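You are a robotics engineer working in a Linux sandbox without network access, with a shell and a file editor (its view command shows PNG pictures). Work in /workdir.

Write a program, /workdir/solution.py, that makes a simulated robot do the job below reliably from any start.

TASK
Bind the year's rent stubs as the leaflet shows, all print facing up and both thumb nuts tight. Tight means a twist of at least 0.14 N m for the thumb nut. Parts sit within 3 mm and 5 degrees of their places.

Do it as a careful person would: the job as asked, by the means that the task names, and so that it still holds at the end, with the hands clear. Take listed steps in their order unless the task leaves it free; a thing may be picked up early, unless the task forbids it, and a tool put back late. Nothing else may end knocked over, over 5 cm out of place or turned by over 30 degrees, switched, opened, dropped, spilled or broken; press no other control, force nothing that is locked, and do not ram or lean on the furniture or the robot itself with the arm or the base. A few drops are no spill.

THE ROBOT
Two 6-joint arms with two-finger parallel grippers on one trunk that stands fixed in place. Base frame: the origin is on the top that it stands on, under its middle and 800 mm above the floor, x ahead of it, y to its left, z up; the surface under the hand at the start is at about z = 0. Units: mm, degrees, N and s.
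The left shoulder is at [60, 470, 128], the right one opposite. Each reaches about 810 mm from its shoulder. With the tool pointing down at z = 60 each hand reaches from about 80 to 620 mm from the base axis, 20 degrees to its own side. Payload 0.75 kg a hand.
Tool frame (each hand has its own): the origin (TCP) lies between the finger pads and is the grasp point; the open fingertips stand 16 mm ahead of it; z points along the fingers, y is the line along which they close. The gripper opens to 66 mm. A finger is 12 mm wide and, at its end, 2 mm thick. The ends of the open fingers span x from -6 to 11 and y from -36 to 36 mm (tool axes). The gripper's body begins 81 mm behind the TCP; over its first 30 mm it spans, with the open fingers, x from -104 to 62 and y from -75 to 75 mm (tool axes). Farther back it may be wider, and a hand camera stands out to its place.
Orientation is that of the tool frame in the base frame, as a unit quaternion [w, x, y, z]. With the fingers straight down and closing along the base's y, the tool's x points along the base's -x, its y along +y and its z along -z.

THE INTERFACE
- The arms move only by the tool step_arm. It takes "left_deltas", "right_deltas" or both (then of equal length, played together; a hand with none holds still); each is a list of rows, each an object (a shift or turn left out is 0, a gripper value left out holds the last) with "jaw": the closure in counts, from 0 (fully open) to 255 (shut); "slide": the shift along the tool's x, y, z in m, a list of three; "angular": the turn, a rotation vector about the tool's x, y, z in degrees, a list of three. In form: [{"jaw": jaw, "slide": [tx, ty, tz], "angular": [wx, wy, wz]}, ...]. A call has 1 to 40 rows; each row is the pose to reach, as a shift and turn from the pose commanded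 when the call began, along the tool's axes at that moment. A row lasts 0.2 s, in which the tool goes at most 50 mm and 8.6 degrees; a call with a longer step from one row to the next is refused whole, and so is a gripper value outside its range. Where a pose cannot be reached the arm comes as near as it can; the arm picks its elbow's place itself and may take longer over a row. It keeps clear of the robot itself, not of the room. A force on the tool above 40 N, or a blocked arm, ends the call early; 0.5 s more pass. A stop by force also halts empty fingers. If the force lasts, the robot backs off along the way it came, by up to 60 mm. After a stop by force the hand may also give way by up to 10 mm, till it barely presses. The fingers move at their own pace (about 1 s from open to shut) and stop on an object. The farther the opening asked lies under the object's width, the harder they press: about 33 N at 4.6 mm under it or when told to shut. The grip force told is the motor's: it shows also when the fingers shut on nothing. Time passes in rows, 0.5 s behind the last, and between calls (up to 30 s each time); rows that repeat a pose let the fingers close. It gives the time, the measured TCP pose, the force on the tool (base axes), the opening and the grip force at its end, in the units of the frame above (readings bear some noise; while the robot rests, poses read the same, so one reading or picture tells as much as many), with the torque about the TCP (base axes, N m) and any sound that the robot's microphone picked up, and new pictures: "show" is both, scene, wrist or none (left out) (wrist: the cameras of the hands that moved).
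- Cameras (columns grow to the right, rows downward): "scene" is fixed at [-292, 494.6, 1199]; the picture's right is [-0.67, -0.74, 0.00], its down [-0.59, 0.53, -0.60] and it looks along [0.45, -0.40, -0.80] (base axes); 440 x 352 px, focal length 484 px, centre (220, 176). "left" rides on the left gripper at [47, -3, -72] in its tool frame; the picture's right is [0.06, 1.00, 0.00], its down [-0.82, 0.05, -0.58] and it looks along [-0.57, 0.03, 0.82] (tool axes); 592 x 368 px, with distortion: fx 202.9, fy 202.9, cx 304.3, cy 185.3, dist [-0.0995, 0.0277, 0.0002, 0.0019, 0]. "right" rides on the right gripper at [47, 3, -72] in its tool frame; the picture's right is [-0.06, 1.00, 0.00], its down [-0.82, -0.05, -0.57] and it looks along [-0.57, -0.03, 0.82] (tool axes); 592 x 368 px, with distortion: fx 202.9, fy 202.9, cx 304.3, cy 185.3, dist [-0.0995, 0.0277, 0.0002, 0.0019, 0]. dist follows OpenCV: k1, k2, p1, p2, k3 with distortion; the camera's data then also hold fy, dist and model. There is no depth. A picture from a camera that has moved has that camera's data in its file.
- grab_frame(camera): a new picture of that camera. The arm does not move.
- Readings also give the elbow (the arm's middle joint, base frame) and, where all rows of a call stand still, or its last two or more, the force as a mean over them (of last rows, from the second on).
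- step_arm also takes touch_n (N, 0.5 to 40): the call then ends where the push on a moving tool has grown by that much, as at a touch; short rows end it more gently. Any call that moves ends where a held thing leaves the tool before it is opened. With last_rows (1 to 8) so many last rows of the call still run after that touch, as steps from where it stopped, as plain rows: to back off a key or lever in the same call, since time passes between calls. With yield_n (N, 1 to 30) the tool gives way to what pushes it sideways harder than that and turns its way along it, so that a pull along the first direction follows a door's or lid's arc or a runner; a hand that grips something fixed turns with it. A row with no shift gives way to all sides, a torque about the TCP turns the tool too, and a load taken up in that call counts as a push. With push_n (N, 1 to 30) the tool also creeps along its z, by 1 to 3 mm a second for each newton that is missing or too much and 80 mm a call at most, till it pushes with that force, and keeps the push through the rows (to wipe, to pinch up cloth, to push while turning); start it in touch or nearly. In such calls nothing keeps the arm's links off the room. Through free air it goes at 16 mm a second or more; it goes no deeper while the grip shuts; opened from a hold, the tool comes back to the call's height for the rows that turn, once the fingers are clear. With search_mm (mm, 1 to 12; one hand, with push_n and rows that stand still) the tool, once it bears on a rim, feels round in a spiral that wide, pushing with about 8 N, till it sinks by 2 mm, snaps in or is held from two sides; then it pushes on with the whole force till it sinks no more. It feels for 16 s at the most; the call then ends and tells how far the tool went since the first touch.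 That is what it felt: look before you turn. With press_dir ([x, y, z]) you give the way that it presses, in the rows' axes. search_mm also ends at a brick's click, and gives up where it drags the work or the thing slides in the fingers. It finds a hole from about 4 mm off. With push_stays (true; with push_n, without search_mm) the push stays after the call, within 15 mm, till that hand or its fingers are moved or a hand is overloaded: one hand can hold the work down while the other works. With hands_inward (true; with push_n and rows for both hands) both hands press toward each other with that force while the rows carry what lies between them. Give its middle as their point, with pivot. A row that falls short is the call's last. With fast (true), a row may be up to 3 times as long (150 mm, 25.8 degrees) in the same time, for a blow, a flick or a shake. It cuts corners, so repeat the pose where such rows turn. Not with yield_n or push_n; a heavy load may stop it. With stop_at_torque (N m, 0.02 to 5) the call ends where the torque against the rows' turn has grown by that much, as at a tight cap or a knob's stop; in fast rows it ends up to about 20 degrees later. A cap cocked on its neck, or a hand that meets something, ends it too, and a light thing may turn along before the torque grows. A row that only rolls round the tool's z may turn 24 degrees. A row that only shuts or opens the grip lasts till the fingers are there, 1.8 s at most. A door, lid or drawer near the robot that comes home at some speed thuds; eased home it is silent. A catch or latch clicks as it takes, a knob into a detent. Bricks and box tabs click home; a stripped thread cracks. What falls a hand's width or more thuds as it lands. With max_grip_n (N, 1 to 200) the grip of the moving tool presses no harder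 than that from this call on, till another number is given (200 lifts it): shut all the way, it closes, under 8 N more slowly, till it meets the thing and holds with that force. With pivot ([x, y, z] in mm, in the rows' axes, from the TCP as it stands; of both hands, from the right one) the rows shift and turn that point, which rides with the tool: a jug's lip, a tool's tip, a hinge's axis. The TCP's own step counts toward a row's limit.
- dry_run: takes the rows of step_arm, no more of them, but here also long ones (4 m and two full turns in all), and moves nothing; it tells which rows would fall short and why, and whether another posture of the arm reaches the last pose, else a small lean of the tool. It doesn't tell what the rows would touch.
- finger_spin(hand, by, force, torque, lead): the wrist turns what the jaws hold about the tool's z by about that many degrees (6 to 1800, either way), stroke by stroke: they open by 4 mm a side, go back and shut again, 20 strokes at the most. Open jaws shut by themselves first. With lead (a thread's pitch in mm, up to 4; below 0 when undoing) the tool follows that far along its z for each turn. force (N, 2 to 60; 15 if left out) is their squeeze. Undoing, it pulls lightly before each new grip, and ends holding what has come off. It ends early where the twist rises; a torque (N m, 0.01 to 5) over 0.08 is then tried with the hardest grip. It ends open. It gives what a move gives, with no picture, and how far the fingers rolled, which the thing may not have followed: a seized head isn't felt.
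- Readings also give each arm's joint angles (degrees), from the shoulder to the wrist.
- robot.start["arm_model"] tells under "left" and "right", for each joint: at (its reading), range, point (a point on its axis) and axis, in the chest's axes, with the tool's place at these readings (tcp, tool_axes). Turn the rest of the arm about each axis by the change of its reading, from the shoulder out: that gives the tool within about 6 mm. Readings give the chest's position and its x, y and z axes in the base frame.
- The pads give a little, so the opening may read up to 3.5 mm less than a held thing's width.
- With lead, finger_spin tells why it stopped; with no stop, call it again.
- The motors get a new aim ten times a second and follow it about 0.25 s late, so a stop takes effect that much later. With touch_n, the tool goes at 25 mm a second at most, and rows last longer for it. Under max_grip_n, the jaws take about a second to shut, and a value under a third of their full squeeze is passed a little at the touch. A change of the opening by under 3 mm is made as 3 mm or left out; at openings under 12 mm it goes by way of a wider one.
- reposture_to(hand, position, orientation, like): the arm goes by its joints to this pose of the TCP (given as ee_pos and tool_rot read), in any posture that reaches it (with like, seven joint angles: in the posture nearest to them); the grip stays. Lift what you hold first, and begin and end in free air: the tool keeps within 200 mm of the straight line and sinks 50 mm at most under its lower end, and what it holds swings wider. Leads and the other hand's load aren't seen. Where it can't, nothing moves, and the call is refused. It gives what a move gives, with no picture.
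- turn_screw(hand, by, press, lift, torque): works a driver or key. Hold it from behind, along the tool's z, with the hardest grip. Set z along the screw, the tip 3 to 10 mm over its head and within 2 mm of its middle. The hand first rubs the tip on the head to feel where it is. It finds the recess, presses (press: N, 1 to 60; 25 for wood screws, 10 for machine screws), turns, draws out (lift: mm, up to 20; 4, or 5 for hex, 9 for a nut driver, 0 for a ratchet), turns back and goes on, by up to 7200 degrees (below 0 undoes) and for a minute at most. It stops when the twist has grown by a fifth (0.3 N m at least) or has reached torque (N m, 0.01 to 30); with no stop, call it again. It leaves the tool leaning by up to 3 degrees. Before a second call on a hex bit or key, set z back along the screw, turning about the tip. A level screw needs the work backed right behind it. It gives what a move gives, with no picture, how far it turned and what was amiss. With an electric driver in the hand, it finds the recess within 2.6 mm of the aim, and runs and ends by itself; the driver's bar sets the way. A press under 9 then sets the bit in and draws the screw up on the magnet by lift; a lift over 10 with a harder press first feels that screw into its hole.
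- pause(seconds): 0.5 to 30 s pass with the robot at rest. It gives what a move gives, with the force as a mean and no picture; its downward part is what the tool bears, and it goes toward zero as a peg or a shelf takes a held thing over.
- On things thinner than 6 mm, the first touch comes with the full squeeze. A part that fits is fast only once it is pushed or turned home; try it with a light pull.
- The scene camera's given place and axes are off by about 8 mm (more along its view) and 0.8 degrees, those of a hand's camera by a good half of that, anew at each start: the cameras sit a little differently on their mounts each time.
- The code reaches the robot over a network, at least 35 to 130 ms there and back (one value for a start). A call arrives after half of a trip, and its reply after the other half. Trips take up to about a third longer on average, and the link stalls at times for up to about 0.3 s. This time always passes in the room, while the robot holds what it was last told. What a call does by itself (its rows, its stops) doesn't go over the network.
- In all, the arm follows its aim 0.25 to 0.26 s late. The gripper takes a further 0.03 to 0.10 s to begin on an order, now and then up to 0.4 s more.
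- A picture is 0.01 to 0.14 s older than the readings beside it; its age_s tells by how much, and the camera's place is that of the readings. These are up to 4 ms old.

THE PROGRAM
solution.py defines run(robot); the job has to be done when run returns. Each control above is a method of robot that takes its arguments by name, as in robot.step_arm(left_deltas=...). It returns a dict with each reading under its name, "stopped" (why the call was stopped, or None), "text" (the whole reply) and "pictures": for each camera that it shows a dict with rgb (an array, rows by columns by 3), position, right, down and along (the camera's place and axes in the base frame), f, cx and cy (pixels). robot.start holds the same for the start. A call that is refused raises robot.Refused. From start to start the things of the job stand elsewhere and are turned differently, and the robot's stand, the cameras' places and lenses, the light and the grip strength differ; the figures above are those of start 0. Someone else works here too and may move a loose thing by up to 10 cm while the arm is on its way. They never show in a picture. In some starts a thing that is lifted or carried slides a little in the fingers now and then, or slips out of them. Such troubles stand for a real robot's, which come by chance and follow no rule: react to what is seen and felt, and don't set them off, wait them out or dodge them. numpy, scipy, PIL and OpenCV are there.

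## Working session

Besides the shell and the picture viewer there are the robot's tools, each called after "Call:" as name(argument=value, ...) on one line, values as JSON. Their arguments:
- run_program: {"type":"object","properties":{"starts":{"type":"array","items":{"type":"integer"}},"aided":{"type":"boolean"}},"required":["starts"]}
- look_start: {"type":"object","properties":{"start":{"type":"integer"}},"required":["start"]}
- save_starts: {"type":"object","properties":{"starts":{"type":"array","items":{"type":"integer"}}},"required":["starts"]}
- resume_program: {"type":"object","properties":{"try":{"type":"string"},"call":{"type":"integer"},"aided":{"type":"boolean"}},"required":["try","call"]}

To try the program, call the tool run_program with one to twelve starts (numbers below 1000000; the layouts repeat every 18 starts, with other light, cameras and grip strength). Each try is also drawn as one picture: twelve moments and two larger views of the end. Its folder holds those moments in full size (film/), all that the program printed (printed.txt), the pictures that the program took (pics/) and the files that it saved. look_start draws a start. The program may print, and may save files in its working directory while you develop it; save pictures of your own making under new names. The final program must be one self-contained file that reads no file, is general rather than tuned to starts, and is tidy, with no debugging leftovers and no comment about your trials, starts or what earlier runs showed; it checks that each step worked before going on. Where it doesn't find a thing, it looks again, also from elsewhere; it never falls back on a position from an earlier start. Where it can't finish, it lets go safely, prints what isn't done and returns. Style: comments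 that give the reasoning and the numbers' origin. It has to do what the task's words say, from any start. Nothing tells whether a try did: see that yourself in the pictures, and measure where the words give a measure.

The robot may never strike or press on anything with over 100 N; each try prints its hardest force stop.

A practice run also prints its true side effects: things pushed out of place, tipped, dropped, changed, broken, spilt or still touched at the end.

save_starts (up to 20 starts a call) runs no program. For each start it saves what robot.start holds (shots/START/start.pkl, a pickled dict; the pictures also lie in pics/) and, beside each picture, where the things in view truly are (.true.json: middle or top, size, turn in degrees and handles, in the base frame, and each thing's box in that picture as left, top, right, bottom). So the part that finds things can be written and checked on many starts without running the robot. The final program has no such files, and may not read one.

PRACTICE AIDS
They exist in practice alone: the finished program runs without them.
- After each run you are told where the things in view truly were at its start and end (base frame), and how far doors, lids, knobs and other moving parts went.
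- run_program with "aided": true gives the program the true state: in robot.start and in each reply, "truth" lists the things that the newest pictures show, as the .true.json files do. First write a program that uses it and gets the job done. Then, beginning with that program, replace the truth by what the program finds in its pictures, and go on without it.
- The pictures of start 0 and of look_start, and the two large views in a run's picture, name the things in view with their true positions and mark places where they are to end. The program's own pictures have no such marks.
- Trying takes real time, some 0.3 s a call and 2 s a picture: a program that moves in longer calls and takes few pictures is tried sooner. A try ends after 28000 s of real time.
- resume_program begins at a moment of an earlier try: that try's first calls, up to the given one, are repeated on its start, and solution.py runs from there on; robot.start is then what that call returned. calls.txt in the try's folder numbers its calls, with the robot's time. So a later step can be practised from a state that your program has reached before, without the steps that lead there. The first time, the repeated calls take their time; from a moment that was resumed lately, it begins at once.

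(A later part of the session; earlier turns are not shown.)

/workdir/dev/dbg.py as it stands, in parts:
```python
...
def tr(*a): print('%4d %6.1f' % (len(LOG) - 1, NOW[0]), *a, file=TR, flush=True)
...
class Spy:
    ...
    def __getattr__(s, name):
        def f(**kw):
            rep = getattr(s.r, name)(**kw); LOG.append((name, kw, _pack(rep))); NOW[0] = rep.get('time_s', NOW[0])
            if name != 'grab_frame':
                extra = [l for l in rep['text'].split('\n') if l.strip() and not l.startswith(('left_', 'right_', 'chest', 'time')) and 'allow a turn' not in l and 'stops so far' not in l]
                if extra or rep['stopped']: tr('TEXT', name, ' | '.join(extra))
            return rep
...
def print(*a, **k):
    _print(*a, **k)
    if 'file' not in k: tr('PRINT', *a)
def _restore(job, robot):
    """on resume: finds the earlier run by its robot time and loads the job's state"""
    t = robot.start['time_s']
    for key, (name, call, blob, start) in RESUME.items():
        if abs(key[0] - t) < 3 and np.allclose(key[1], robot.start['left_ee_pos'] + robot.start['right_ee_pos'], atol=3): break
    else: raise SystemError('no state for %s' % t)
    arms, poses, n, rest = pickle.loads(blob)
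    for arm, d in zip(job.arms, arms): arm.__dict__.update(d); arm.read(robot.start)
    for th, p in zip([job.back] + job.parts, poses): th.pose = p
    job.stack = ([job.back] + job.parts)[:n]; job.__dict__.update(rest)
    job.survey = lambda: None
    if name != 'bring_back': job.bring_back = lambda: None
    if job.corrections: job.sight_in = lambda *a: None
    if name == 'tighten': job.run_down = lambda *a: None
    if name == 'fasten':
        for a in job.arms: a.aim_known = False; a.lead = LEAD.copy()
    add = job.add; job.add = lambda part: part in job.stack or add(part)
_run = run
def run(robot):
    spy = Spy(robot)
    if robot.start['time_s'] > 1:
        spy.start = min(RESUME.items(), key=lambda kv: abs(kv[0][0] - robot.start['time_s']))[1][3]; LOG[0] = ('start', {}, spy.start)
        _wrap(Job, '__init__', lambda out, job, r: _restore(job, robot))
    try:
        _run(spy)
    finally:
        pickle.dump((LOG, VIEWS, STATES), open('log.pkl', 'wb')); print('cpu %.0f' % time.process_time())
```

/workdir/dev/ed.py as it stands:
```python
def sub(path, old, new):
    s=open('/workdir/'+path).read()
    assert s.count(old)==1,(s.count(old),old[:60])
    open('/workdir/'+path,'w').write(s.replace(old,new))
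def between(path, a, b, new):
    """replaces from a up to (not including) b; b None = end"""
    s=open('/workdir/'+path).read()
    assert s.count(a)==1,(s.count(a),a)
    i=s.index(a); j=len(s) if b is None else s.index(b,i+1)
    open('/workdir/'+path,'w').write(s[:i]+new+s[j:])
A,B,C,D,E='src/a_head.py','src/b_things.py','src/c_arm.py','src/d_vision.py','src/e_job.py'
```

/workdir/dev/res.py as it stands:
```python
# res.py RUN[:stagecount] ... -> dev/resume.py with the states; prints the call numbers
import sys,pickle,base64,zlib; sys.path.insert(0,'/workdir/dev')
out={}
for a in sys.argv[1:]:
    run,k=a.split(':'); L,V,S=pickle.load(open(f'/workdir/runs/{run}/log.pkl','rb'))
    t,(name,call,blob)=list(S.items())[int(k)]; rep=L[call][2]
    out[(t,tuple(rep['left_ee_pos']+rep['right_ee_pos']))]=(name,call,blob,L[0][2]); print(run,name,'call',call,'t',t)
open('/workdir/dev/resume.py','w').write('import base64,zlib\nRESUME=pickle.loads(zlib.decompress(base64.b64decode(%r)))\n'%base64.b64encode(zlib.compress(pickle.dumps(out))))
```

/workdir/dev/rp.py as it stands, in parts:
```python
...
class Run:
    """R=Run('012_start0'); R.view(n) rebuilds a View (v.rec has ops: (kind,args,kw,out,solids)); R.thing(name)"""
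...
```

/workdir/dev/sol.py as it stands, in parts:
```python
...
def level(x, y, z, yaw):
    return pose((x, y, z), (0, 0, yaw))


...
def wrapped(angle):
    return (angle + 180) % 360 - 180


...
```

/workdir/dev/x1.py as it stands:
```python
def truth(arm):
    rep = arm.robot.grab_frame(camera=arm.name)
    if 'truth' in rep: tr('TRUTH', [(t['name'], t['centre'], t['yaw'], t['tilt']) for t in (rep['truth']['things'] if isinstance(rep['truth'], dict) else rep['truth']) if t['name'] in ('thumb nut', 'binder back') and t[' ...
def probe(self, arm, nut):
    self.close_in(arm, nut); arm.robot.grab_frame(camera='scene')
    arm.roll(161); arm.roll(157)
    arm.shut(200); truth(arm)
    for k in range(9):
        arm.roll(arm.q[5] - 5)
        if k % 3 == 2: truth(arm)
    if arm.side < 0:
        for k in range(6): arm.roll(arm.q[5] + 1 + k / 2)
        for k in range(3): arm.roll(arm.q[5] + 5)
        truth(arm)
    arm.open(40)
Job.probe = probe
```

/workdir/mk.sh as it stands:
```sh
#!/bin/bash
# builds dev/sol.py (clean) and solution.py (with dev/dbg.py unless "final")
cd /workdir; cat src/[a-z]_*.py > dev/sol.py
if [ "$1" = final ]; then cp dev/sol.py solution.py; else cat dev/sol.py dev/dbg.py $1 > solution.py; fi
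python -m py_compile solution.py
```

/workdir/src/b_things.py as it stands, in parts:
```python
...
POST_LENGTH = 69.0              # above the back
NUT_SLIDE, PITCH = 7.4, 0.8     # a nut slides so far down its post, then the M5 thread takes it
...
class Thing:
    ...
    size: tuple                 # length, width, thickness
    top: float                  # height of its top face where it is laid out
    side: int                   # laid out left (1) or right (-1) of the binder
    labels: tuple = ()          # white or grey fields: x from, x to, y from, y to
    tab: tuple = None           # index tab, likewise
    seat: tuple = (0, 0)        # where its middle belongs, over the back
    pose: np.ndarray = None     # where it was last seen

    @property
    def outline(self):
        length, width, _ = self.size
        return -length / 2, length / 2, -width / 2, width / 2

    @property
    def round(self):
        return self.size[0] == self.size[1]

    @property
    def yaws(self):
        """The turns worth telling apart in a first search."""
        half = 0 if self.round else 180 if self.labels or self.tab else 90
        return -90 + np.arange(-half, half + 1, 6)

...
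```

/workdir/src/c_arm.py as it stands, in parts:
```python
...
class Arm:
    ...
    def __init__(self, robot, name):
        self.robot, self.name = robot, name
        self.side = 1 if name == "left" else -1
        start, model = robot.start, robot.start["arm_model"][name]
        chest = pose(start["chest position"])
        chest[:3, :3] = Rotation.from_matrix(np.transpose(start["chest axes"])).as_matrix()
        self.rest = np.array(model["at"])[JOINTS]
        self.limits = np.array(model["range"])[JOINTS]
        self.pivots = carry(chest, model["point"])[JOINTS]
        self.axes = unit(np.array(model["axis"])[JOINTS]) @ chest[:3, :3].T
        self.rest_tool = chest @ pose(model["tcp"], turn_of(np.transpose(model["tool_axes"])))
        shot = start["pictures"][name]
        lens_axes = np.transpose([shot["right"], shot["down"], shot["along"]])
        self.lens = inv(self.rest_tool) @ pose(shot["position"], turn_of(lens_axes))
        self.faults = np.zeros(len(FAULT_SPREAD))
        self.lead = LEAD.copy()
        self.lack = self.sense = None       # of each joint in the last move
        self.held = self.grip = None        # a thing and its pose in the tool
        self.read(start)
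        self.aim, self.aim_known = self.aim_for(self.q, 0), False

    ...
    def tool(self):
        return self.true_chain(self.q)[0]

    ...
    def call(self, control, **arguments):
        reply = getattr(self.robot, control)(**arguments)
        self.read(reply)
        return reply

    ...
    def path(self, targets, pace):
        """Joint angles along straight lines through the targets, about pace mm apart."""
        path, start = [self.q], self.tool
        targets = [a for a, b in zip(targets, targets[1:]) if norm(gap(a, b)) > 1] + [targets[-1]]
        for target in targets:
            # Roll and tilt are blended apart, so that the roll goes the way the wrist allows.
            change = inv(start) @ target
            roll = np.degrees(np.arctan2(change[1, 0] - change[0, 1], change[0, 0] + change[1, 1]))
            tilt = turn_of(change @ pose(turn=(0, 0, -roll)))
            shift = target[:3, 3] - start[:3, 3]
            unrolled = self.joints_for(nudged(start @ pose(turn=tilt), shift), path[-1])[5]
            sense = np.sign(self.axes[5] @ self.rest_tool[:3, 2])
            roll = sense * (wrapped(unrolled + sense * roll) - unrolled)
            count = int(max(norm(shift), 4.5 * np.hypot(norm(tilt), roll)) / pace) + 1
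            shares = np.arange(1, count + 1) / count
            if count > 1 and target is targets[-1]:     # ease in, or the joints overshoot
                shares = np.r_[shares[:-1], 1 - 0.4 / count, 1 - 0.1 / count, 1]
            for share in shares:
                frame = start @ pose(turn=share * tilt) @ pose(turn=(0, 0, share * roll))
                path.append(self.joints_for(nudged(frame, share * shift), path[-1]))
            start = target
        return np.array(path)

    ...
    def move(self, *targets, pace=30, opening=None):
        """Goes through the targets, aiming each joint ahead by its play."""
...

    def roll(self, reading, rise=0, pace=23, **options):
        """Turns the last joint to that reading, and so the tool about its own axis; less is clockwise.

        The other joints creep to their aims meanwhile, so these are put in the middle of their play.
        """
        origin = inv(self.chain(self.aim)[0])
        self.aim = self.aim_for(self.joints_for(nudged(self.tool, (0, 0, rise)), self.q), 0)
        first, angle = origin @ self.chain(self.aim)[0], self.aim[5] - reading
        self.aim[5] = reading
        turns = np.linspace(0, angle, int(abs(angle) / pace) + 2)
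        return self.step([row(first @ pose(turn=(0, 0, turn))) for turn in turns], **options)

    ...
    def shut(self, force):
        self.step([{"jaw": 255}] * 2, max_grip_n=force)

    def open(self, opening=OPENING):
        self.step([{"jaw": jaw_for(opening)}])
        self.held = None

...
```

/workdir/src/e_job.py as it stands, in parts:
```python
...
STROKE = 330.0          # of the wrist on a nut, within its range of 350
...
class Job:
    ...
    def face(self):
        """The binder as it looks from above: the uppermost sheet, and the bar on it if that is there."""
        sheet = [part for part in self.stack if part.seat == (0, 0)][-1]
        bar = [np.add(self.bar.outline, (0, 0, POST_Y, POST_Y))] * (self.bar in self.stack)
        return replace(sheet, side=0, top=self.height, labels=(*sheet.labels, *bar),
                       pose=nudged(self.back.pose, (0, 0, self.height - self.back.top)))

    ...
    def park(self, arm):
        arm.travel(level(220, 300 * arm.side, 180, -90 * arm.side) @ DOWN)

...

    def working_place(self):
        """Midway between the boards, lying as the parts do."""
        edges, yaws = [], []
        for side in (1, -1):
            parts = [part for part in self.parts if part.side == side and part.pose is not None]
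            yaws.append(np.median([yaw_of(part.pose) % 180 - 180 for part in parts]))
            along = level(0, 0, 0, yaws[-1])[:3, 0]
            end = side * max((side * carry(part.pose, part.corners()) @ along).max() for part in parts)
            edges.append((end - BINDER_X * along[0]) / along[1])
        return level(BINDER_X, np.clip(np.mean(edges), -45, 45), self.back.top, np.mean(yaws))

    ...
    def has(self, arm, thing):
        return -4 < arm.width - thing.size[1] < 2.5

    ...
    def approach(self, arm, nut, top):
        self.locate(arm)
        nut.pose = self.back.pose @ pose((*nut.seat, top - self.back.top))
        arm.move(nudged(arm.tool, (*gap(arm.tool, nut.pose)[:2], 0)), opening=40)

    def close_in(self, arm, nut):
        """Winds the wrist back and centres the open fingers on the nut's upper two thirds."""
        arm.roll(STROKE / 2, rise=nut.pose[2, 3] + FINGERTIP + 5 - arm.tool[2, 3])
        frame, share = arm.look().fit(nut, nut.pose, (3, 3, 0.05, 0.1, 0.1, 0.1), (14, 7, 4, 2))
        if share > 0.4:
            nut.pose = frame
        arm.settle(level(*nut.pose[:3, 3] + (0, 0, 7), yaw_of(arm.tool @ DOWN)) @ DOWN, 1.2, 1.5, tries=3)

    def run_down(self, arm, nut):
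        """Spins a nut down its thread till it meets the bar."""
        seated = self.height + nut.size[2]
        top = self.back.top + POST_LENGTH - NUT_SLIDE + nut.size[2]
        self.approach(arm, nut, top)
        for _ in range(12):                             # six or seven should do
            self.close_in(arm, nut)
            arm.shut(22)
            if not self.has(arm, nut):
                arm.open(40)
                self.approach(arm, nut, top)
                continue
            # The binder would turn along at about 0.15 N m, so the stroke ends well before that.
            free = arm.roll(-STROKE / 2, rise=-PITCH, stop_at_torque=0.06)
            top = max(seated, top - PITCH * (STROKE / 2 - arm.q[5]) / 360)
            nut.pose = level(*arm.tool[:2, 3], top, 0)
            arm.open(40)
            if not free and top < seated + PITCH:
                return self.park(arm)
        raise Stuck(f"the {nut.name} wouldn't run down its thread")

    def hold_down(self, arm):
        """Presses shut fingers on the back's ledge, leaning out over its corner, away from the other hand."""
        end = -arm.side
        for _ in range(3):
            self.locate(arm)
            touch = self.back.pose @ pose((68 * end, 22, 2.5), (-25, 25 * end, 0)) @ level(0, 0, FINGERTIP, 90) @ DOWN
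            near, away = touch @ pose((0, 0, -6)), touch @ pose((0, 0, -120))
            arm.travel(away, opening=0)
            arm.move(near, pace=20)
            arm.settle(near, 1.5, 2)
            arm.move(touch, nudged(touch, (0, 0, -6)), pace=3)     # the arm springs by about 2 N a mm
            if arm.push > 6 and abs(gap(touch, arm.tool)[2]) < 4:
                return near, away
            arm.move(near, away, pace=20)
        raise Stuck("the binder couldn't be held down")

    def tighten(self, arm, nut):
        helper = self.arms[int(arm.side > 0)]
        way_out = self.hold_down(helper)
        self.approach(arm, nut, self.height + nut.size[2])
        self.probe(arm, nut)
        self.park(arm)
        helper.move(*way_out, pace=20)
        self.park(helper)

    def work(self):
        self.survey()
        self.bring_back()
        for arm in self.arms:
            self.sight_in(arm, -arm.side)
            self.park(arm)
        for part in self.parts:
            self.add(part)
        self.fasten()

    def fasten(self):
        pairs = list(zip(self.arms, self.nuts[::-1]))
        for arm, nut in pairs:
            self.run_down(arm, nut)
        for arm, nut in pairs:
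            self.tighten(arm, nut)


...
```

Call:
resume_program(try="022_start0", call=323, aided=true)

```text
start 0: the program crashed; ended at 603 s after 56 calls; force stops 0; side effects: none; picture: runs/023_start0/film.png
truly, at the start (base frame, mm): binder back middle [264.0, -3.0, 37.0], turned -99.0 degrees; stub block middle [391.0, 313.0, 14.0], turned -89.0 degrees; divider middle [358.0, -339.0, 16.0], turned -96.0 degrees; stub block middle [309.0, 176.0, 14.0], turned -89.0 degrees; divider middle [290.0, -195.0, 16.0], turned -96.0 degrees; stub block middle [392.0, 177.0, 14.0], turned -89.0 degrees; divider middle [373.0, -204.0, 16.0], turned -96.0 degrees; stub block middle [308.0, 312.0, 14.0], turned -89.0 degrees; divider middle [276.0, -330.0, 16.0], turned -96.0 degrees; binder cover middle [208.0, -181.0, 17.0], turned -96.0 degrees; clamp bar middle [225.0, 312.0, 17.0], turned -89.0 degrees; thumb nut middle [223.0, 225.0, 15.0], turned 172.0 degrees; thumb nut middle [226.0, 157.0, 15.0], turned -89.0 degrees; divider board middle [283.0, -260.0, 8.0], turned -96.0 degrees; stub board middle [308.0, 242.0, 8.0], turned -89.0 degrees; binder leaflet middle [631.0, -6.0, 268.0], turned -89.0 degrees
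truly, at the end (base frame, mm): binder back middle [198.0, 5.0, 37.0], turned -93.0 degrees; stub block middle [198.0, 5.0, 12.0], turned -93.0 degrees; stub block middle [198.0, 6.0, 24.0], turned -93.0 degrees; divider middle [199.0, 1.0, 30.0], turned -93.0 degrees; stub block middle [198.0, 5.0, 37.0], turned -92.0 degrees; divider middle [198.0, 0.0, 43.0], turned -93.0 degrees; stub block middle [198.0, 5.0, 49.0], turned -93.0 degrees; divider middle [197.0, 1.0, 56.0], turned -93.0 degrees; binder cover middle [197.0, 6.0, 58.0], turned -93.0 degrees; clamp bar middle [213.0, 6.0, 61.0], turned 87.0 degrees; thumb nut middle [215.0, 45.0, 71.0], turned -106.0 degrees; thumb nut middle [211.0, -35.0, 75.0], turned -91.0 degrees; stub board middle [308.0, 242.0, 8.0], turned -89.0 degrees; divider board middle [283.0, -260.0, 8.0], turned -96.0 degrees; punch waste drawer middle [542.0, 467.0, 12.0], slid to 0.0 (shut 0.0, open 120.0); leaflet riser middle [612.0, -6.0, 68.0], turned -89.0 degrees
truly, parts that move: punch waste drawer slides from 0 (shut) to 120 (open) mm: 0 at the start, 0 to 0 on the way, 0 at the end
cpu 1
Traceback (most recent call last):
  File "solution.py", line 1266, in run
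    _run(spy)
    ~~~~^^^^^
  File "solution.py", line 1169, in run
    job.work()
    ~~~~~~~~^^
  File "solution.py", line 1156, in work
    self.fasten()
    ~~~~~~~~~~~^^
  File "solution.py", line 1161, in fasten
    self.run_down(arm, nut)
    ~~~~~~~~~~~~~^^^^^^^^^^
  File "solution.py", line 1201, in new
    out = old(self, *a, **k); after(out, self, *a, **k); return out
  File "solution.py", line 1108, in run_down
    self.close_in(arm, nut)
    ~~~~~~~~~~~~~^^^^^^^^^^
  File "solution.py", line 1100, in close_in
    arm.settle(level(*nut.pose[:3, 3] + (0, 0, 7), yaw_of(arm.tool @ DOWN)) @ DOWN, 1.2, 1.5, tries=3)
    ~~~~~~~~~~^^^^^^^^^^^^^^^^^^^^^^^^^^^^^^^^^^^^^^^^^^^^^^^^^^^^^^^^^^^^^^^^^^^^^^^^^^^^^^^^^^^^^^^^
  File "solution.py", line 382, in settle
    if norm(error[:2]) + 0.5 * abs(error[5]) < across and abs(error[2]) < height or not self.move(target):
                                                                                        ~~~~~~~~~^^^^^^^^
  File "solution.py", line 1201, in new
    out = old(self, *a, **k); after(out, self, *a, **k); return out
  File "solution.py", line 355, in move
    if not self.step(rows):
           ~~~~~~~~~^^^^^^
  File "solution.py", line 299, in step
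    if self.call("step_arm", **{self.name + "_deltas": rows}, **options)["stopped"]:
       ~~~~~~~~~^^^^^^^^^^^^^^^^^^^^^^^^^^^^^^^^^^^^^^^^^^^^^^^^^^^^^^^^
  File "solution.py", line 293, in call
    reply = getattr(self.robot, control)(**arguments)
  File "solution.py", line 1191, in f
    rep = getattr(s.r, name)(**kw); LOG.append((name, kw, _pack(rep))); NOW[0] = rep.get('time_s', NOW[0])
Refused: row 1 steps farther than a row can; nothing moved
```

```bash
cd /workdir; grep -v "move\|shut" runs/023_start0/trace.txt | sed 's/thumb nut/nut/g; s/binder //g; s/; the commanded.*//' | cut -c1-150
```

```text
   2  509.2 == run_down ['left', 'left nut']
   4  512.5 v0 search cover [201.83   1.73 -93.08] match 0.59
   4  512.5 v0 fit clamp bar z 63.4 d [ 0.01 -1.4  -0.   -0.   -0.    0.35] share 1.00
   6  516.8    roll 165 -> 164.3 twist -0.03 push 0.9 w 40.6 [220.22  35.53 107.96] 
   7  516.8 v1 fit left nut z 81.6 d [ 2.66 -0.13  0.    0.    0.   -0.  ] share 0.87
  12  527.0    roll -165 -> -164.6 twist 0.15 push 0.1 w 19.5 [219.23  38.51  88.27] 
  14  532.1    roll 165 -> 164.3 twist -0.08 push -3.0 w 40.6 [218.58  38.85  96.79] 
  15  532.1 v2 fit left nut z 80.9 d [-0.65  0.48  0.    0.    0.    0.  ] share 0.65
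  18  539.5    roll -165 -> -164.3 twist 0.10 push -3.6 w 19.5 [219.42  39.91  88.06] 
  20  544.4    roll 165 -> 164.2 twist -0.08 push -1.9 w 40.6 [218.59  40.21  96.08] 
  21  544.4 v3 fit left nut z 80.1 d [-0.56  0.08  0.   -0.   -0.    0.  ] share 0.69
  25  552.1    roll -165 -> -164.4 twist 0.10 push -1.5 w 19.5 [220.04  38.68  86.77] 
  27  557.0    roll 165 -> 164.0 twist -0.10 push -3.0 w 40.6 [219.67  37.57  97.82] 
  28  557.0 v4 fit left nut z 79.4 d [-1.69  2.17  0.    0.    0.   -0.  ] share 0.77
  32  564.5    roll -165 -> -164.2 twist 0.11 push -0.3 w 19.5 [217.94  42.06  86.73] 
  34  569.6    roll 165 -> 164.0 twist -0.08 push -3.8 w 40.6 [217.08  42.89  94.85] 
  35  569.6 v5 fit left nut z 78.7 d [-0.93  1.05  0.    0.   -0.   -0.  ] share 0.75
  39  577.0    roll -165 -> -164.2 twist 0.14 push 0.0 w 19.5 [217.05  44.62  85.7 ] 
  41  581.9    roll 165 -> 164.2 twist -0.06 push -3.5 w 40.6 [216.18  46.15  94.61] 
  42  581.9 v6 fit left nut z 77.9 d [-0.22  0.05  0.   -0.   -0.   -0.  ] share 0.77
  46  588.8 TEXT step_arm stopped in row 9 (left hand): the torque grew by the amount asked
  46  588.8    roll -165 -> 28.5 twist -0.12 push -1.9 w 19.5 [216.86  44.89  83.48] STOPPED
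  50  595.1 == run_down ['right', 'right nut']
  52  598.4 v7 search cover [200.43   5.71 -92.73] match 0.61
  52  598.4 v7 fit clamp bar z 63.4 d [-0.94 -0.03 -0.   -0.   -0.   -0.39] share 1.00
  54  602.5 TEXT step_arm right hand out of reach, approached as far as the arm can: row 9 (row 9: joint 6 at its end (1 is at the shoulder); short by
  54  602.5    roll 165 -> -175.1 twist -0.05 push 1.1 w 40.2 [215.29 -30.55 108.82] 
  55  602.5 v8 fit right nut z 81.6 d [ 1.31 -0.33  0.   -0.   -0.   -0.  ] share 0.82
  55  602.5 PRINT cpu 1
```

```bash
cd /workdir
cat > /tmp/e.py <<'E'
import sys; sys.path.insert(0,'/workdir/dev')
from ed import *
sub(C,'''        shot = start["pictures"][name]
''','''        self.clockwise = np.sign(self.axes[5] @ self.rest_tool[:3, 2])      # the last joint's sense
        shot = start["pictures"][name]
''')
sub(C,'''            sense = np.sign(self.axes[5] @ self.rest_tool[:3, 2])
            roll = sense * (wrapped(unrolled + sense * roll) - unrolled)''','''            roll = self.clockwise * (wrapped(unrolled + self.clockwise * roll) - unrolled)''')
sub(C,'''    @property
    def mount''','''    @property
    def wrist(self):
        """How far the tool is rolled clockwise from the middle of its range."""
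        return self.clockwise * self.q[5]

    @property
    def mount''')
sub(C,'def roll(self, reading,','def roll(self, wrist,')
sub(C,'Turns the last joint to that reading, and so the tool about its own axis; less is clockwise.','Rolls the tool about its own axis, by the last joint, to that angle.')
sub(C,'''self.aim[5] - reading
        self.aim[5] = reading''','''wrist - self.clockwise * self.aim[5]
        self.aim[5] = self.clockwise * wrist''')
sub(C,'''        if self.call("step_arm", **{self.name + "_deltas": rows}, **options)["stopped"]:
''','''        reply = self.call("step_arm", **{self.name + "_deltas": rows}, **options)
        if reply["stopped"] or "out of reach" in reply["text"]:
''')
sub(E,'arm.roll(STROKE / 2,','arm.roll(- STROKE / 2,')
sub(E,'arm.roll(-STROKE / 2,','arm.roll(STROKE / 2,')
sub(E,'arm.roll(- STROKE','arm.roll(-STROKE')
sub(E,'(STROKE / 2 - arm.q[5])','(STROKE / 2 + arm.wrist)')
sub(E,'def close_in(self, arm, nut):','def close_in(self, arm, nut, wrist):')
sub(E,'arm.roll(-STROKE / 2,','arm.roll(wrist,')
sub(E,'self.close_in(arm, nut)','self.close_in(arm, nut, -STROKE / 2)')
between('dev/x1.py','def probe','Job.probe','''_rd = Job.run_down; Job.run_down = lambda s, arm, nut: arm.side < 0 and _rd(s, arm, nut)
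def probe(self, arm, nut):
    self.close_in(arm, nut, -25 - 140 * arm.side); arm.robot.grab_frame(camera='scene')
    arm.roll(arm.wrist + 3); arm.roll(arm.wrist + 3)
    arm.shut(200); truth(arm)
    for k in range(9):
        arm.roll(arm.wrist + 5)
        if k % 3 == 2: truth(arm)
    if arm.side < 0:
        for k in range(6): arm.roll(arm.wrist - 1 - k / 2)
        for k in range(3): arm.roll(arm.wrist - 5)
        truth(arm)
    arm.open(40)
''')
E
python /tmp/e.py; sed -n '373p' runs/023_start0/calls.txt; python dev/res.py 023_start0:-1 && ./mk.sh "dev/x1.py dev/resume.py"
```

```text
373 595.1 s step_arm
023_start0 run_down call 50 t 595.1
```

Call:
resume_program(try="023_start0", call=373, aided=true)

```text
start 0: the program ran to its end; ended at 769 s after 92 calls; force stops 0; side effects: none; picture: runs/024_start0/film.png
truly, at the start (base frame, mm): binder back middle [264.0, -3.0, 37.0], turned -99.0 degrees; stub block middle [391.0, 313.0, 14.0], turned -89.0 degrees; divider middle [358.0, -339.0, 16.0], turned -96.0 degrees; stub block middle [309.0, 176.0, 14.0], turned -89.0 degrees; divider middle [290.0, -195.0, 16.0], turned -96.0 degrees; stub block middle [392.0, 177.0, 14.0], turned -89.0 degrees; divider middle [373.0, -204.0, 16.0], turned -96.0 degrees; stub block middle [308.0, 312.0, 14.0], turned -89.0 degrees; divider middle [276.0, -330.0, 16.0], turned -96.0 degrees; binder cover middle [208.0, -181.0, 17.0], turned -96.0 degrees; clamp bar middle [225.0, 312.0, 17.0], turned -89.0 degrees; thumb nut middle [223.0, 225.0, 15.0], turned 172.0 degrees; thumb nut middle [226.0, 157.0, 15.0], turned -89.0 degrees; divider board middle [283.0, -260.0, 8.0], turned -96.0 degrees; stub board middle [308.0, 242.0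, 8.0], turned -89.0 degrees; binder leaflet middle [631.0, -6.0, 268.0], turned -89.0 degrees
truly, at the end (base frame, mm): binder back middle [247.0, -57.0, 37.0], turned 147.0 degrees; stub block middle [247.0, -56.0, 11.0], turned 148.0 degrees; divider middle [244.0, -55.0, 18.0], turned 148.0 degrees; stub block middle [248.0, -58.0, 24.0], turned 148.0 degrees; divider middle [243.0, -56.0, 30.0], turned 147.0 degrees; stub block middle [247.0, -57.0, 36.0], turned 148.0 degrees; divider middle [242.0, -55.0, 43.0], turned 148.0 degrees; stub block middle [247.0, -57.0, 49.0], turned 148.0 degrees; divider middle [244.0, -55.0, 55.0], turned 147.0 degrees; binder cover middle [248.0, -57.0, 57.0], turned 147.0 degrees; clamp bar middle [239.0, -70.0, 61.0], turned -33.0 degrees; thumb nut middle [273.0, -91.0, 71.0], turned 135.0 degrees; thumb nut middle [205.0, -48.0, 69.0], turned -12.0 degrees; stub board middle [308.0, 242.0, 8.0], turned -89.0 degrees; divider board middle [283.0, -266.0, 8.0], turned -96.0 degrees; binder leaflet middle [631.0, -6.0, 268.0], turned -89.0 degrees
truly, parts that move: punch waste drawer slides from 0 (shut) to 120 (open) mm: 0 at the start, 0 to 0 on the way, 0 at the end; postage label printer print button slides from 0 (shut) to 2 (open) mm: -0 at the start, -0 to -0 on the way, -0 at the end
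the clamp bar wasn't found on the binder
cpu 7
```

```bash
cd /workdir; sed -n '/STOPPED/,$p' runs/024_start0/trace.txt | sed 's/thumb nut/nut/g; s/binder //g; s/; the commanded.*//' | cut -c1-150
```

```text
  32  651.3    roll 165 -> 164.8 twist -0.10 push 0.1 w 19.5 [211.32 -34.9   85.73] STOPPED
  34  656.4    roll -165 -> -164.5 twist -0.11 push -3.4 w 40.6 [211.37 -36.85  90.86] 
  35  656.4 v5 fit right nut z 78.7 d [-0.41  0.01  0.   -0.    0.   -0.  ] share 0.49
  36  657.3    move r [211. -35.  86.] err [ 1.22  0.15 -0.38  0.09 -0.29  0.39] F [2.2, 4.1, 1.9] w 40.6 
  37  658.2    move r [211. -35.  86.] err [-0.19 -0.1  -0.62  0.03  0.07  0.27] F [-0.8, -4.9, -1.7] w 40.6 
  38  660.0    shut 20.8
  39  663.9    roll 165 -> 163.9 twist 0.09 push 4.6 w 19.5 [211.22 -34.49  86.14] 
  41  668.7    roll -165 -> -164.6 twist -0.06 push -3.2 w 40.6 [211.2  -35.36  91.97] 
  42  668.7 v6 fit right nut z 77.9 d [-0.4   0.12  0.   -0.    0.   -0.  ] share 0.51
  43  669.7    move r [211. -34.  85.] err [ 0.93  0.94  0.18  0.01 -0.14  0.42] F [0.9, 1.6, 3.0] w 40.6 
  44  670.5    move r [211. -34.  85.] err [ 0.33  0.84 -1.2   0.12 -0.01  0.14] F [2.7, 8.1, -0.3] w 40.6 
  45  672.4    shut 20.8
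  46  676.2    roll 165 -> 164.1 twist 0.10 push 0.1 w 19.5 [211.45 -34.43  82.35] 
  48  681.3    roll -165 -> -164.5 twist -0.07 push -2.8 w 40.6 [211.41 -35.71  91.8 ] 
  49  681.3 v7 fit right nut z 77.4 d [-0.47 -0.13  0.   -0.    0.   -0.  ] share 0.51
  50  682.3    move r [211. -35.  84.] err [-0.87  0.06  0.53 -0.1  -0.01  0.28] F [0.9, 0.6, 2.7] w 40.6 
  51  684.1    shut 20.8
  52  687.9    roll 165 -> 163.6 twist 0.25 push -2.6 w 19.7 [209.91 -35.05  82.55] 
  54  692.8    roll -165 -> -164.8 twist -0.08 push -1.9 w 39.7 [209.35 -37.66  90.67] 
  55  692.8 v8 fit right nut z 77.4 d [ 0.33  1.02 -0.    0.    0.   -0.  ] share 0.51
  56  693.8    move r [210. -34.  84.] err [ 0.19  0.11 -0.07 -0.06 -0.04  0.09] F [0.6, 1.5, 2.6] w 39.7 
  57  695.6    shut 20.8
  58  700.2 TEXT step_arm stopped in row 16 (right hand): the held thing left the tool
  58  700.2    roll 165 -> 164.4 twist -0.04 push -1.3 w 0.0 [210.11 -32.05  83.13] STOPPED
  60  703.1    move r [210. -33. 120.] err [ 0.15 -0.67 -3.12 -0.45  0.15  0.07] F [-0.1, 1.2, -4.8] w 40.0 
  62  711.0    move r [ 220. -300.  180.] err [-1.19 -0.27  0.82  0.06 -0.1  -0.34] F [3.3, 5.6, 2.4] w 40.0 
  62  711.0 == tighten ['left', 'left nut']
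  62  711.0 == hold_down ['right']
  63  714.2    move r [216.   6. 115.] err [-1.41 -2.68 -4.6  -0.83  0.5  -0.18] F [-3.1, -11.2, -2.0] w 65.9 
  64  714.2 v9 search cover [236.53 -29.12 -65.94] match 0.12
  64  714.2 v9 fit clamp bar z 63.4 d [-0.  0.  0.  0.  0.  0.] share 0.00
  64  714.2 == find ['right', 'cover']
  65  718.5    move r [181.   7. 220.] err [ 1.09 -1.45  1.81  0.15 -0.01 -0.34] F [-3.3, -13.7, -5.7] w 65.9 
  66  718.5 v10 search cover [248.53 -57.12 150.  ] match 0.45
  67  721.7    move r [ 210. -200.  220.] err [-1.11 -0.4   1.12  0.03 -0.14 -0.22] F [2.9, 7.0, 2.8] w 65.9 
  68  721.7 v11 search cover [246. -58. 144.] match 0.33
  69  724.3    move r [ 320. -200.  220.] err [-0.46  0.51 -0.24  0.17  0.14 -0.23] F [-5.2, -5.6, -3.6] w 65.9 
  70  724.3 v12 search cover [262. -70. -36.] match 0.29
  71  727.3    move r [250. -40. 220.] err [ 1.35 -1.44  1.81 -0.01  0.03 -0.37] F [-4.2, -11.2, -5.9] w 65.9 
  72  727.3 v13 search cover [248. -56. 150.] match 0.58
  73  733.6    move r [256. -43. 115.] err [ 0.73 -0.41  1.12 -0.07  0.13 -0.26] F [1.0, 1.0, 2.5] w 65.9 
  74  733.6 v14 search cover [254. -58. -33.] match 0.51
  74  733.6 v14 fit clamp bar z 63.4 d [ 0.01 -2.11 -0.   -0.   -0.    0.38] share 0.50
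  74  733.6 == find ['right', 'cover']
  75  739.6    move r [228. -56. 220.] err [ 0.21 -0.17 -2.07 -0.34  0.23 -0.03] F [0.8, -0.7, -4.1] w 65.9 
  76  739.6 v15 search cover [248. -58. 150.] match 0.48
  77  742.5    move r [ 210. -200.  220.] err [ 0.82  0.1  -0.26  0.26 -0.17 -0.29] F [2.1, 7.1, 2.2] w 65.9 
  78  742.5 v16 search cover [246. -58. 144.] match 0.34
  79  745.1    move r [ 320. -200.  220.] err [-0.49 -0.5  -0.69  0.07 -0.04 -0.06] F [-5.0, -5.6, -4.0] w 65.9 
  80  745.1 v17 search cover [262. -70. -36.] match 0.29
  81  748.1    move r [250. -40. 220.] err [-1.37 -0.25  1.15 -0.    0.26 -0.05] F [-3.0, -11.0, -5.1] w 65.9 
  82  748.1 v18 search cover [248. -56. 144.] match 0.57
  83  754.2    move r [257. -44. 115.] err [ 0.72 -0.66  0.71  0.01  0.06 -0.26] F [-0.6, 1.5, 2.2] w 65.9 
  84  754.2 v19 search cover [254. -60. -33.] match 0.50
  84  754.2 v19 fit clamp bar z 63.4 d [ 0.   -0.61 -0.   -0.   -0.    0.42] share 0.50
  84  754.2 == find ['right', 'cover']
  85  760.0    move r [228. -56. 220.] err [ 0.53 -0.17 -0.37 -0.18  0.15 -0.04] F [-0.4, -1.9, -5.1] w 65.9 
  86  760.0 v20 search cover [248. -58. 150.] match 0.50
  87  762.8    move r [ 210. -200.  220.] err [ 0.41 -0.56 -0.62  0.16 -0.   -0.38] F [1.7, 6.2, 2.6] w 65.9 
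  88  762.8 v21 search cover [246. -58. 144.] match 0.34
  89  765.4    move r [ 320. -200.  220.] err [-1.52 -1.   -1.58 -0.08  0.06  0.19] F [-6.0, -4.4, -3.8] w 65.9 
  90  765.4 v22 search cover [248. -58. 144.] match 0.30
  91  768.4    move r [250. -40. 220.] err [-0.76  0.52  0.2  -0.05  0.09 -0.1 ] F [-4.3, -11.6, -4.6] w 65.9 
  92  768.4 v23 search cover [248. -56. 150.] match 0.57
  92  768.4 PRINT the clamp bar wasn't found on the binder
  92  768.4 PRINT cpu 7
```

```bash
cd /workdir && grep "TEXT\|roll 165" runs/024_start0/trace.txt | cut -c1-150; cat > /tmp/a.py <<'E'
import sys; sys.path.insert(0,'/workdir/dev')
from rp import *
R=Run('024_start0')
for i,(n,kw,rep) in enumerate(R.L[:66]):
    t=rep.get('truth'); t=t and [(x['centre'],x['yaw'],x['foot_top_z']) for x in (t['things'] if isinstance(t,dict) else t) if x['name'] in('thumb nut','binder back')]
    if n[0]=='g': print(i,str(t).replace('.0',''))
E
python /tmp/a.py;  python dev/rp.py 024_start0 3 0.8 7 13 14
```

```text
  12  612.8    roll 165 -> 164.5 twist 0.09 push -1.8 w 21.0 [212.21 -34.48  87.73] 
  19  625.1    roll 165 -> 164.4 twist 0.11 push -0.2 w 19.5 [212.06 -32.9   87.03] 
  26  637.5    roll 165 -> 164.3 twist 0.11 push -3.6 w 19.5 [212.37 -32.6   86.94] 
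  32  651.3 TEXT step_arm stopped in row 16 (right hand): the torque grew by the amount asked; the commanded pose is now the measured one
  32  651.3    roll 165 -> 164.8 twist -0.10 push 0.1 w 19.5 [211.32 -34.9   85.73] STOPPED
  39  663.9    roll 165 -> 163.9 twist 0.09 push 4.6 w 19.5 [211.22 -34.49  86.14] 
  46  676.2    roll 165 -> 164.1 twist 0.10 push 0.1 w 19.5 [211.45 -34.43  82.35] 
  52  687.9    roll 165 -> 163.6 twist 0.25 push -2.6 w 19.7 [209.91 -35.05  82.55] 
  58  700.2 TEXT step_arm stopped in row 16 (right hand): the held thing left the tool; the commanded pose is now the measured one
  58  700.2    roll 165 -> 164.4 twist -0.04 push -1.3 w 0.0 [210.11 -32.05  83.13] STOPPED
4 [([198, 5, 37], -93, [0, 75]), ([215, 45, 71], -106, [64, 78]), ([211, -35, 75], -91, [68, 82])]
7 [([198, 5, 37], -93, [0, 75]), ([215, 45, 71], -106, [64, 78]), ([211, -35, 75], -91, [68, 82])]
15 [([198, 7, 37], -94, [0, 75]), ([216, 46, 71], -107, [64, 78]), ([210, -34, 74], -61, [67, 81])]
22 [([198, 8, 37], -94, [0, 75]), ([216, 46, 71], -107, [64, 78]), ([210, -33, 73], -30, [66, 80])]
29 [([198, 6, 37], -95, [0, 75]), ([217, 45, 71], -108, [64, 78]), ([210, -35, 72], 13, [65, 79])]
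35 [([198, 6, 37], -95, [0, 75]), ([217, 44, 71], -108, [64, 78]), ([209, -35, 72], 58, [65, 79])]
42 [([198, 7, 37], -96, [0, 75]), ([217, 45, 71], -109, [64, 78]), ([209, -35, 71], 104, [64, 78])]
49 [([198, 7, 37], -96, [0, 75]), ([217, 45, 71], -109, [64, 78]), ([209, -34, 70], 149, [63, 77])]
55 [([222, 6, 37], -129, [0, 75]), ([259, 28, 71], -142, [64, 78]), ([208, -34, 70], -165, [63, 77])]
64 [([247, -57, 37], 147, [0, 75]), ([273, -91, 71], 135, [64, 78]), ([205, -48, 69], -12, [62, 76])]
```

View /tmp/m.png

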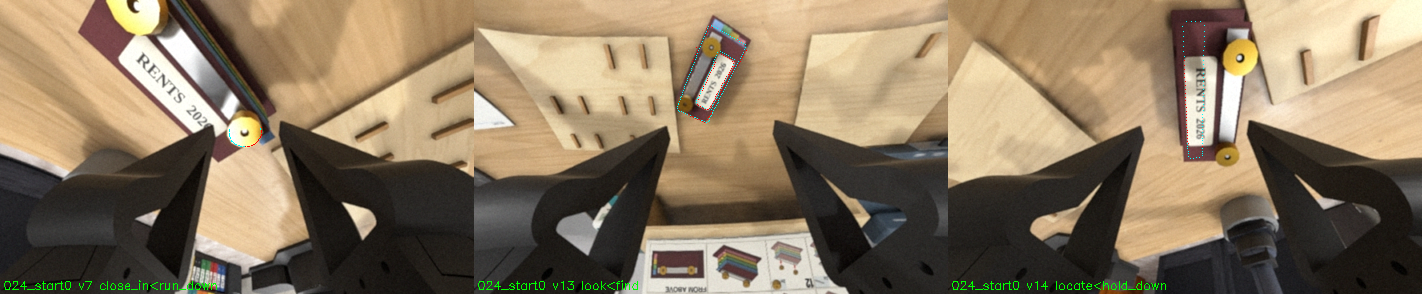

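```bash
cd /workdir
cat > /tmp/e.py <<'E'
import sys; sys.path.insert(0,'/workdir/dev')
from ed import *
sub(E,'replace(sheet, side=0, top=self.height,','replace(sheet, size=(*sheet.size[:2], min(self.height, 34)), side=0, top=self.height,\n                      ')
between(E,'    def run_down','    def hold_down','')
between(E,'    def tighten','    def work','''    def tighten(self, arm, nut):
        """Screws a nut down and tight while the other hand keeps the binder from turning along."""
        helper = self.arms[int(arm.side > 0)]
        way_out = self.hold_down(helper)
        top = self.back.top + POST_LENGTH - NUT_SLIDE + nut.size[2]
        self.approach(arm, nut, top)
        for k in range(11):
            self.close_in(arm, nut, -STROKE / 2)
            arm.shut(22 if k < 7 else 200)
            if not self.has(arm, nut):
                arm.open(40)
                self.approach(arm, nut, top)
                continue
            for wrist in (-55, 55, 165):
                arm.roll(wrist)
            top = max(self.height + nut.size[2] - 0.5, top - PITCH * STROKE / 360)
            nut.pose = level(*arm.tool[:2, 3], top, 0)
            if k == 10:
                for wrist in (160, 150, 120): arm.roll(wrist)
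            arm.open(40)
        self.park(arm)
        helper.move(*way_out, pace=20)
        self.park(helper)

''')
between(E,'        self.fasten()','def run(','''        for arm, nut in zip(self.arms[::-1], self.nuts):
            self.tighten(arm, nut)
            return


''')
sub('dev/dbg.py',"    if name == 'tighten': job.run_down = lambda *a: None\n","")
sub('dev/dbg.py',"            if name != 'grab_frame':","""            if name == 'grab_frame' and 'truth' in rep and len(JOB[0].stack) == 13:
                t = rep['truth']; tr('TRUTH', str([(x['centre'], x['yaw'], x['foot_top_z']) for x in (t['things'] if isinstance(t, dict) else t) if x['name'] in ('thumb nut', 'binder back')]).replace('.0', ''))
            if name != 'grab_frame':""")
E
python /tmp/e.py; ./mk.sh "dev/resume.py"
```

```text
(no output)
```

Call:
resume_program(try="023_start0", call=373, aided=true)

```text
start 0: the program ran to its end; ended at 788 s after 117 calls; force stops 0; side effects: none; picture: runs/025_start0/film.png
truly, at the start (base frame, mm): binder back middle [264.0, -3.0, 37.0], turned -99.0 degrees; stub block middle [391.0, 313.0, 14.0], turned -89.0 degrees; divider middle [358.0, -339.0, 16.0], turned -96.0 degrees; stub block middle [309.0, 176.0, 14.0], turned -89.0 degrees; divider middle [290.0, -195.0, 16.0], turned -96.0 degrees; stub block middle [392.0, 177.0, 14.0], turned -89.0 degrees; divider middle [373.0, -204.0, 16.0], turned -96.0 degrees; stub block middle [308.0, 312.0, 14.0], turned -89.0 degrees; divider middle [276.0, -330.0, 16.0], turned -96.0 degrees; binder cover middle [208.0, -181.0, 17.0], turned -96.0 degrees; clamp bar middle [225.0, 312.0, 17.0], turned -89.0 degrees; thumb nut middle [223.0, 225.0, 15.0], turned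 172.0 degrees; thumb nut middle [226.0, 157.0, 15.0], turned -89.0 degrees; divider board middle [283.0, -260.0, 8.0], turned -96.0 degrees; stub board middle [308.0, 242.0, 8.0], turned -89.0 degrees; binder leaflet middle [631.0, -6.0, 268.0], turned -89.0 degrees
truly, at the end (base frame, mm): binder back middle [199.0, 11.0, 37.0], turned -125.0 degrees; stub block middle [198.0, 11.0, 11.0], turned -125.0 degrees; divider middle [197.0, 8.0, 18.0], turned -125.0 degrees; stub block middle [199.0, 12.0, 24.0], turned -125.0 degrees; divider middle [197.0, 7.0, 30.0], turned -125.0 degrees; stub block middle [198.0, 11.0, 36.0], turned -125.0 degrees; divider middle [196.0, 6.0, 43.0], turned -125.0 degrees; stub block middle [198.0, 10.0, 49.0], turned -125.0 degrees; divider middle [196.0, 8.0, 55.0], turned -125.0 degrees; binder cover middle [199.0, 12.0, 57.0], turned -125.0 degrees; clamp bar middle [212.0, 3.0, 61.0], turned 55.0 degrees; thumb nut middle [234.0, 35.0, 71.0], turned -138.0 degrees; thumb nut middle [188.0, -30.0, 69.0], turned 87.0 degrees; divider board middle [283.0, -260.0, 8.0], turned -96.0 degrees; stub board middle [308.0, 242.0, 8.0], turned -89.0 degrees; receipt pad middle [265.0, -571.0, 3.0], turned -86.0 degrees
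cpu 2
```

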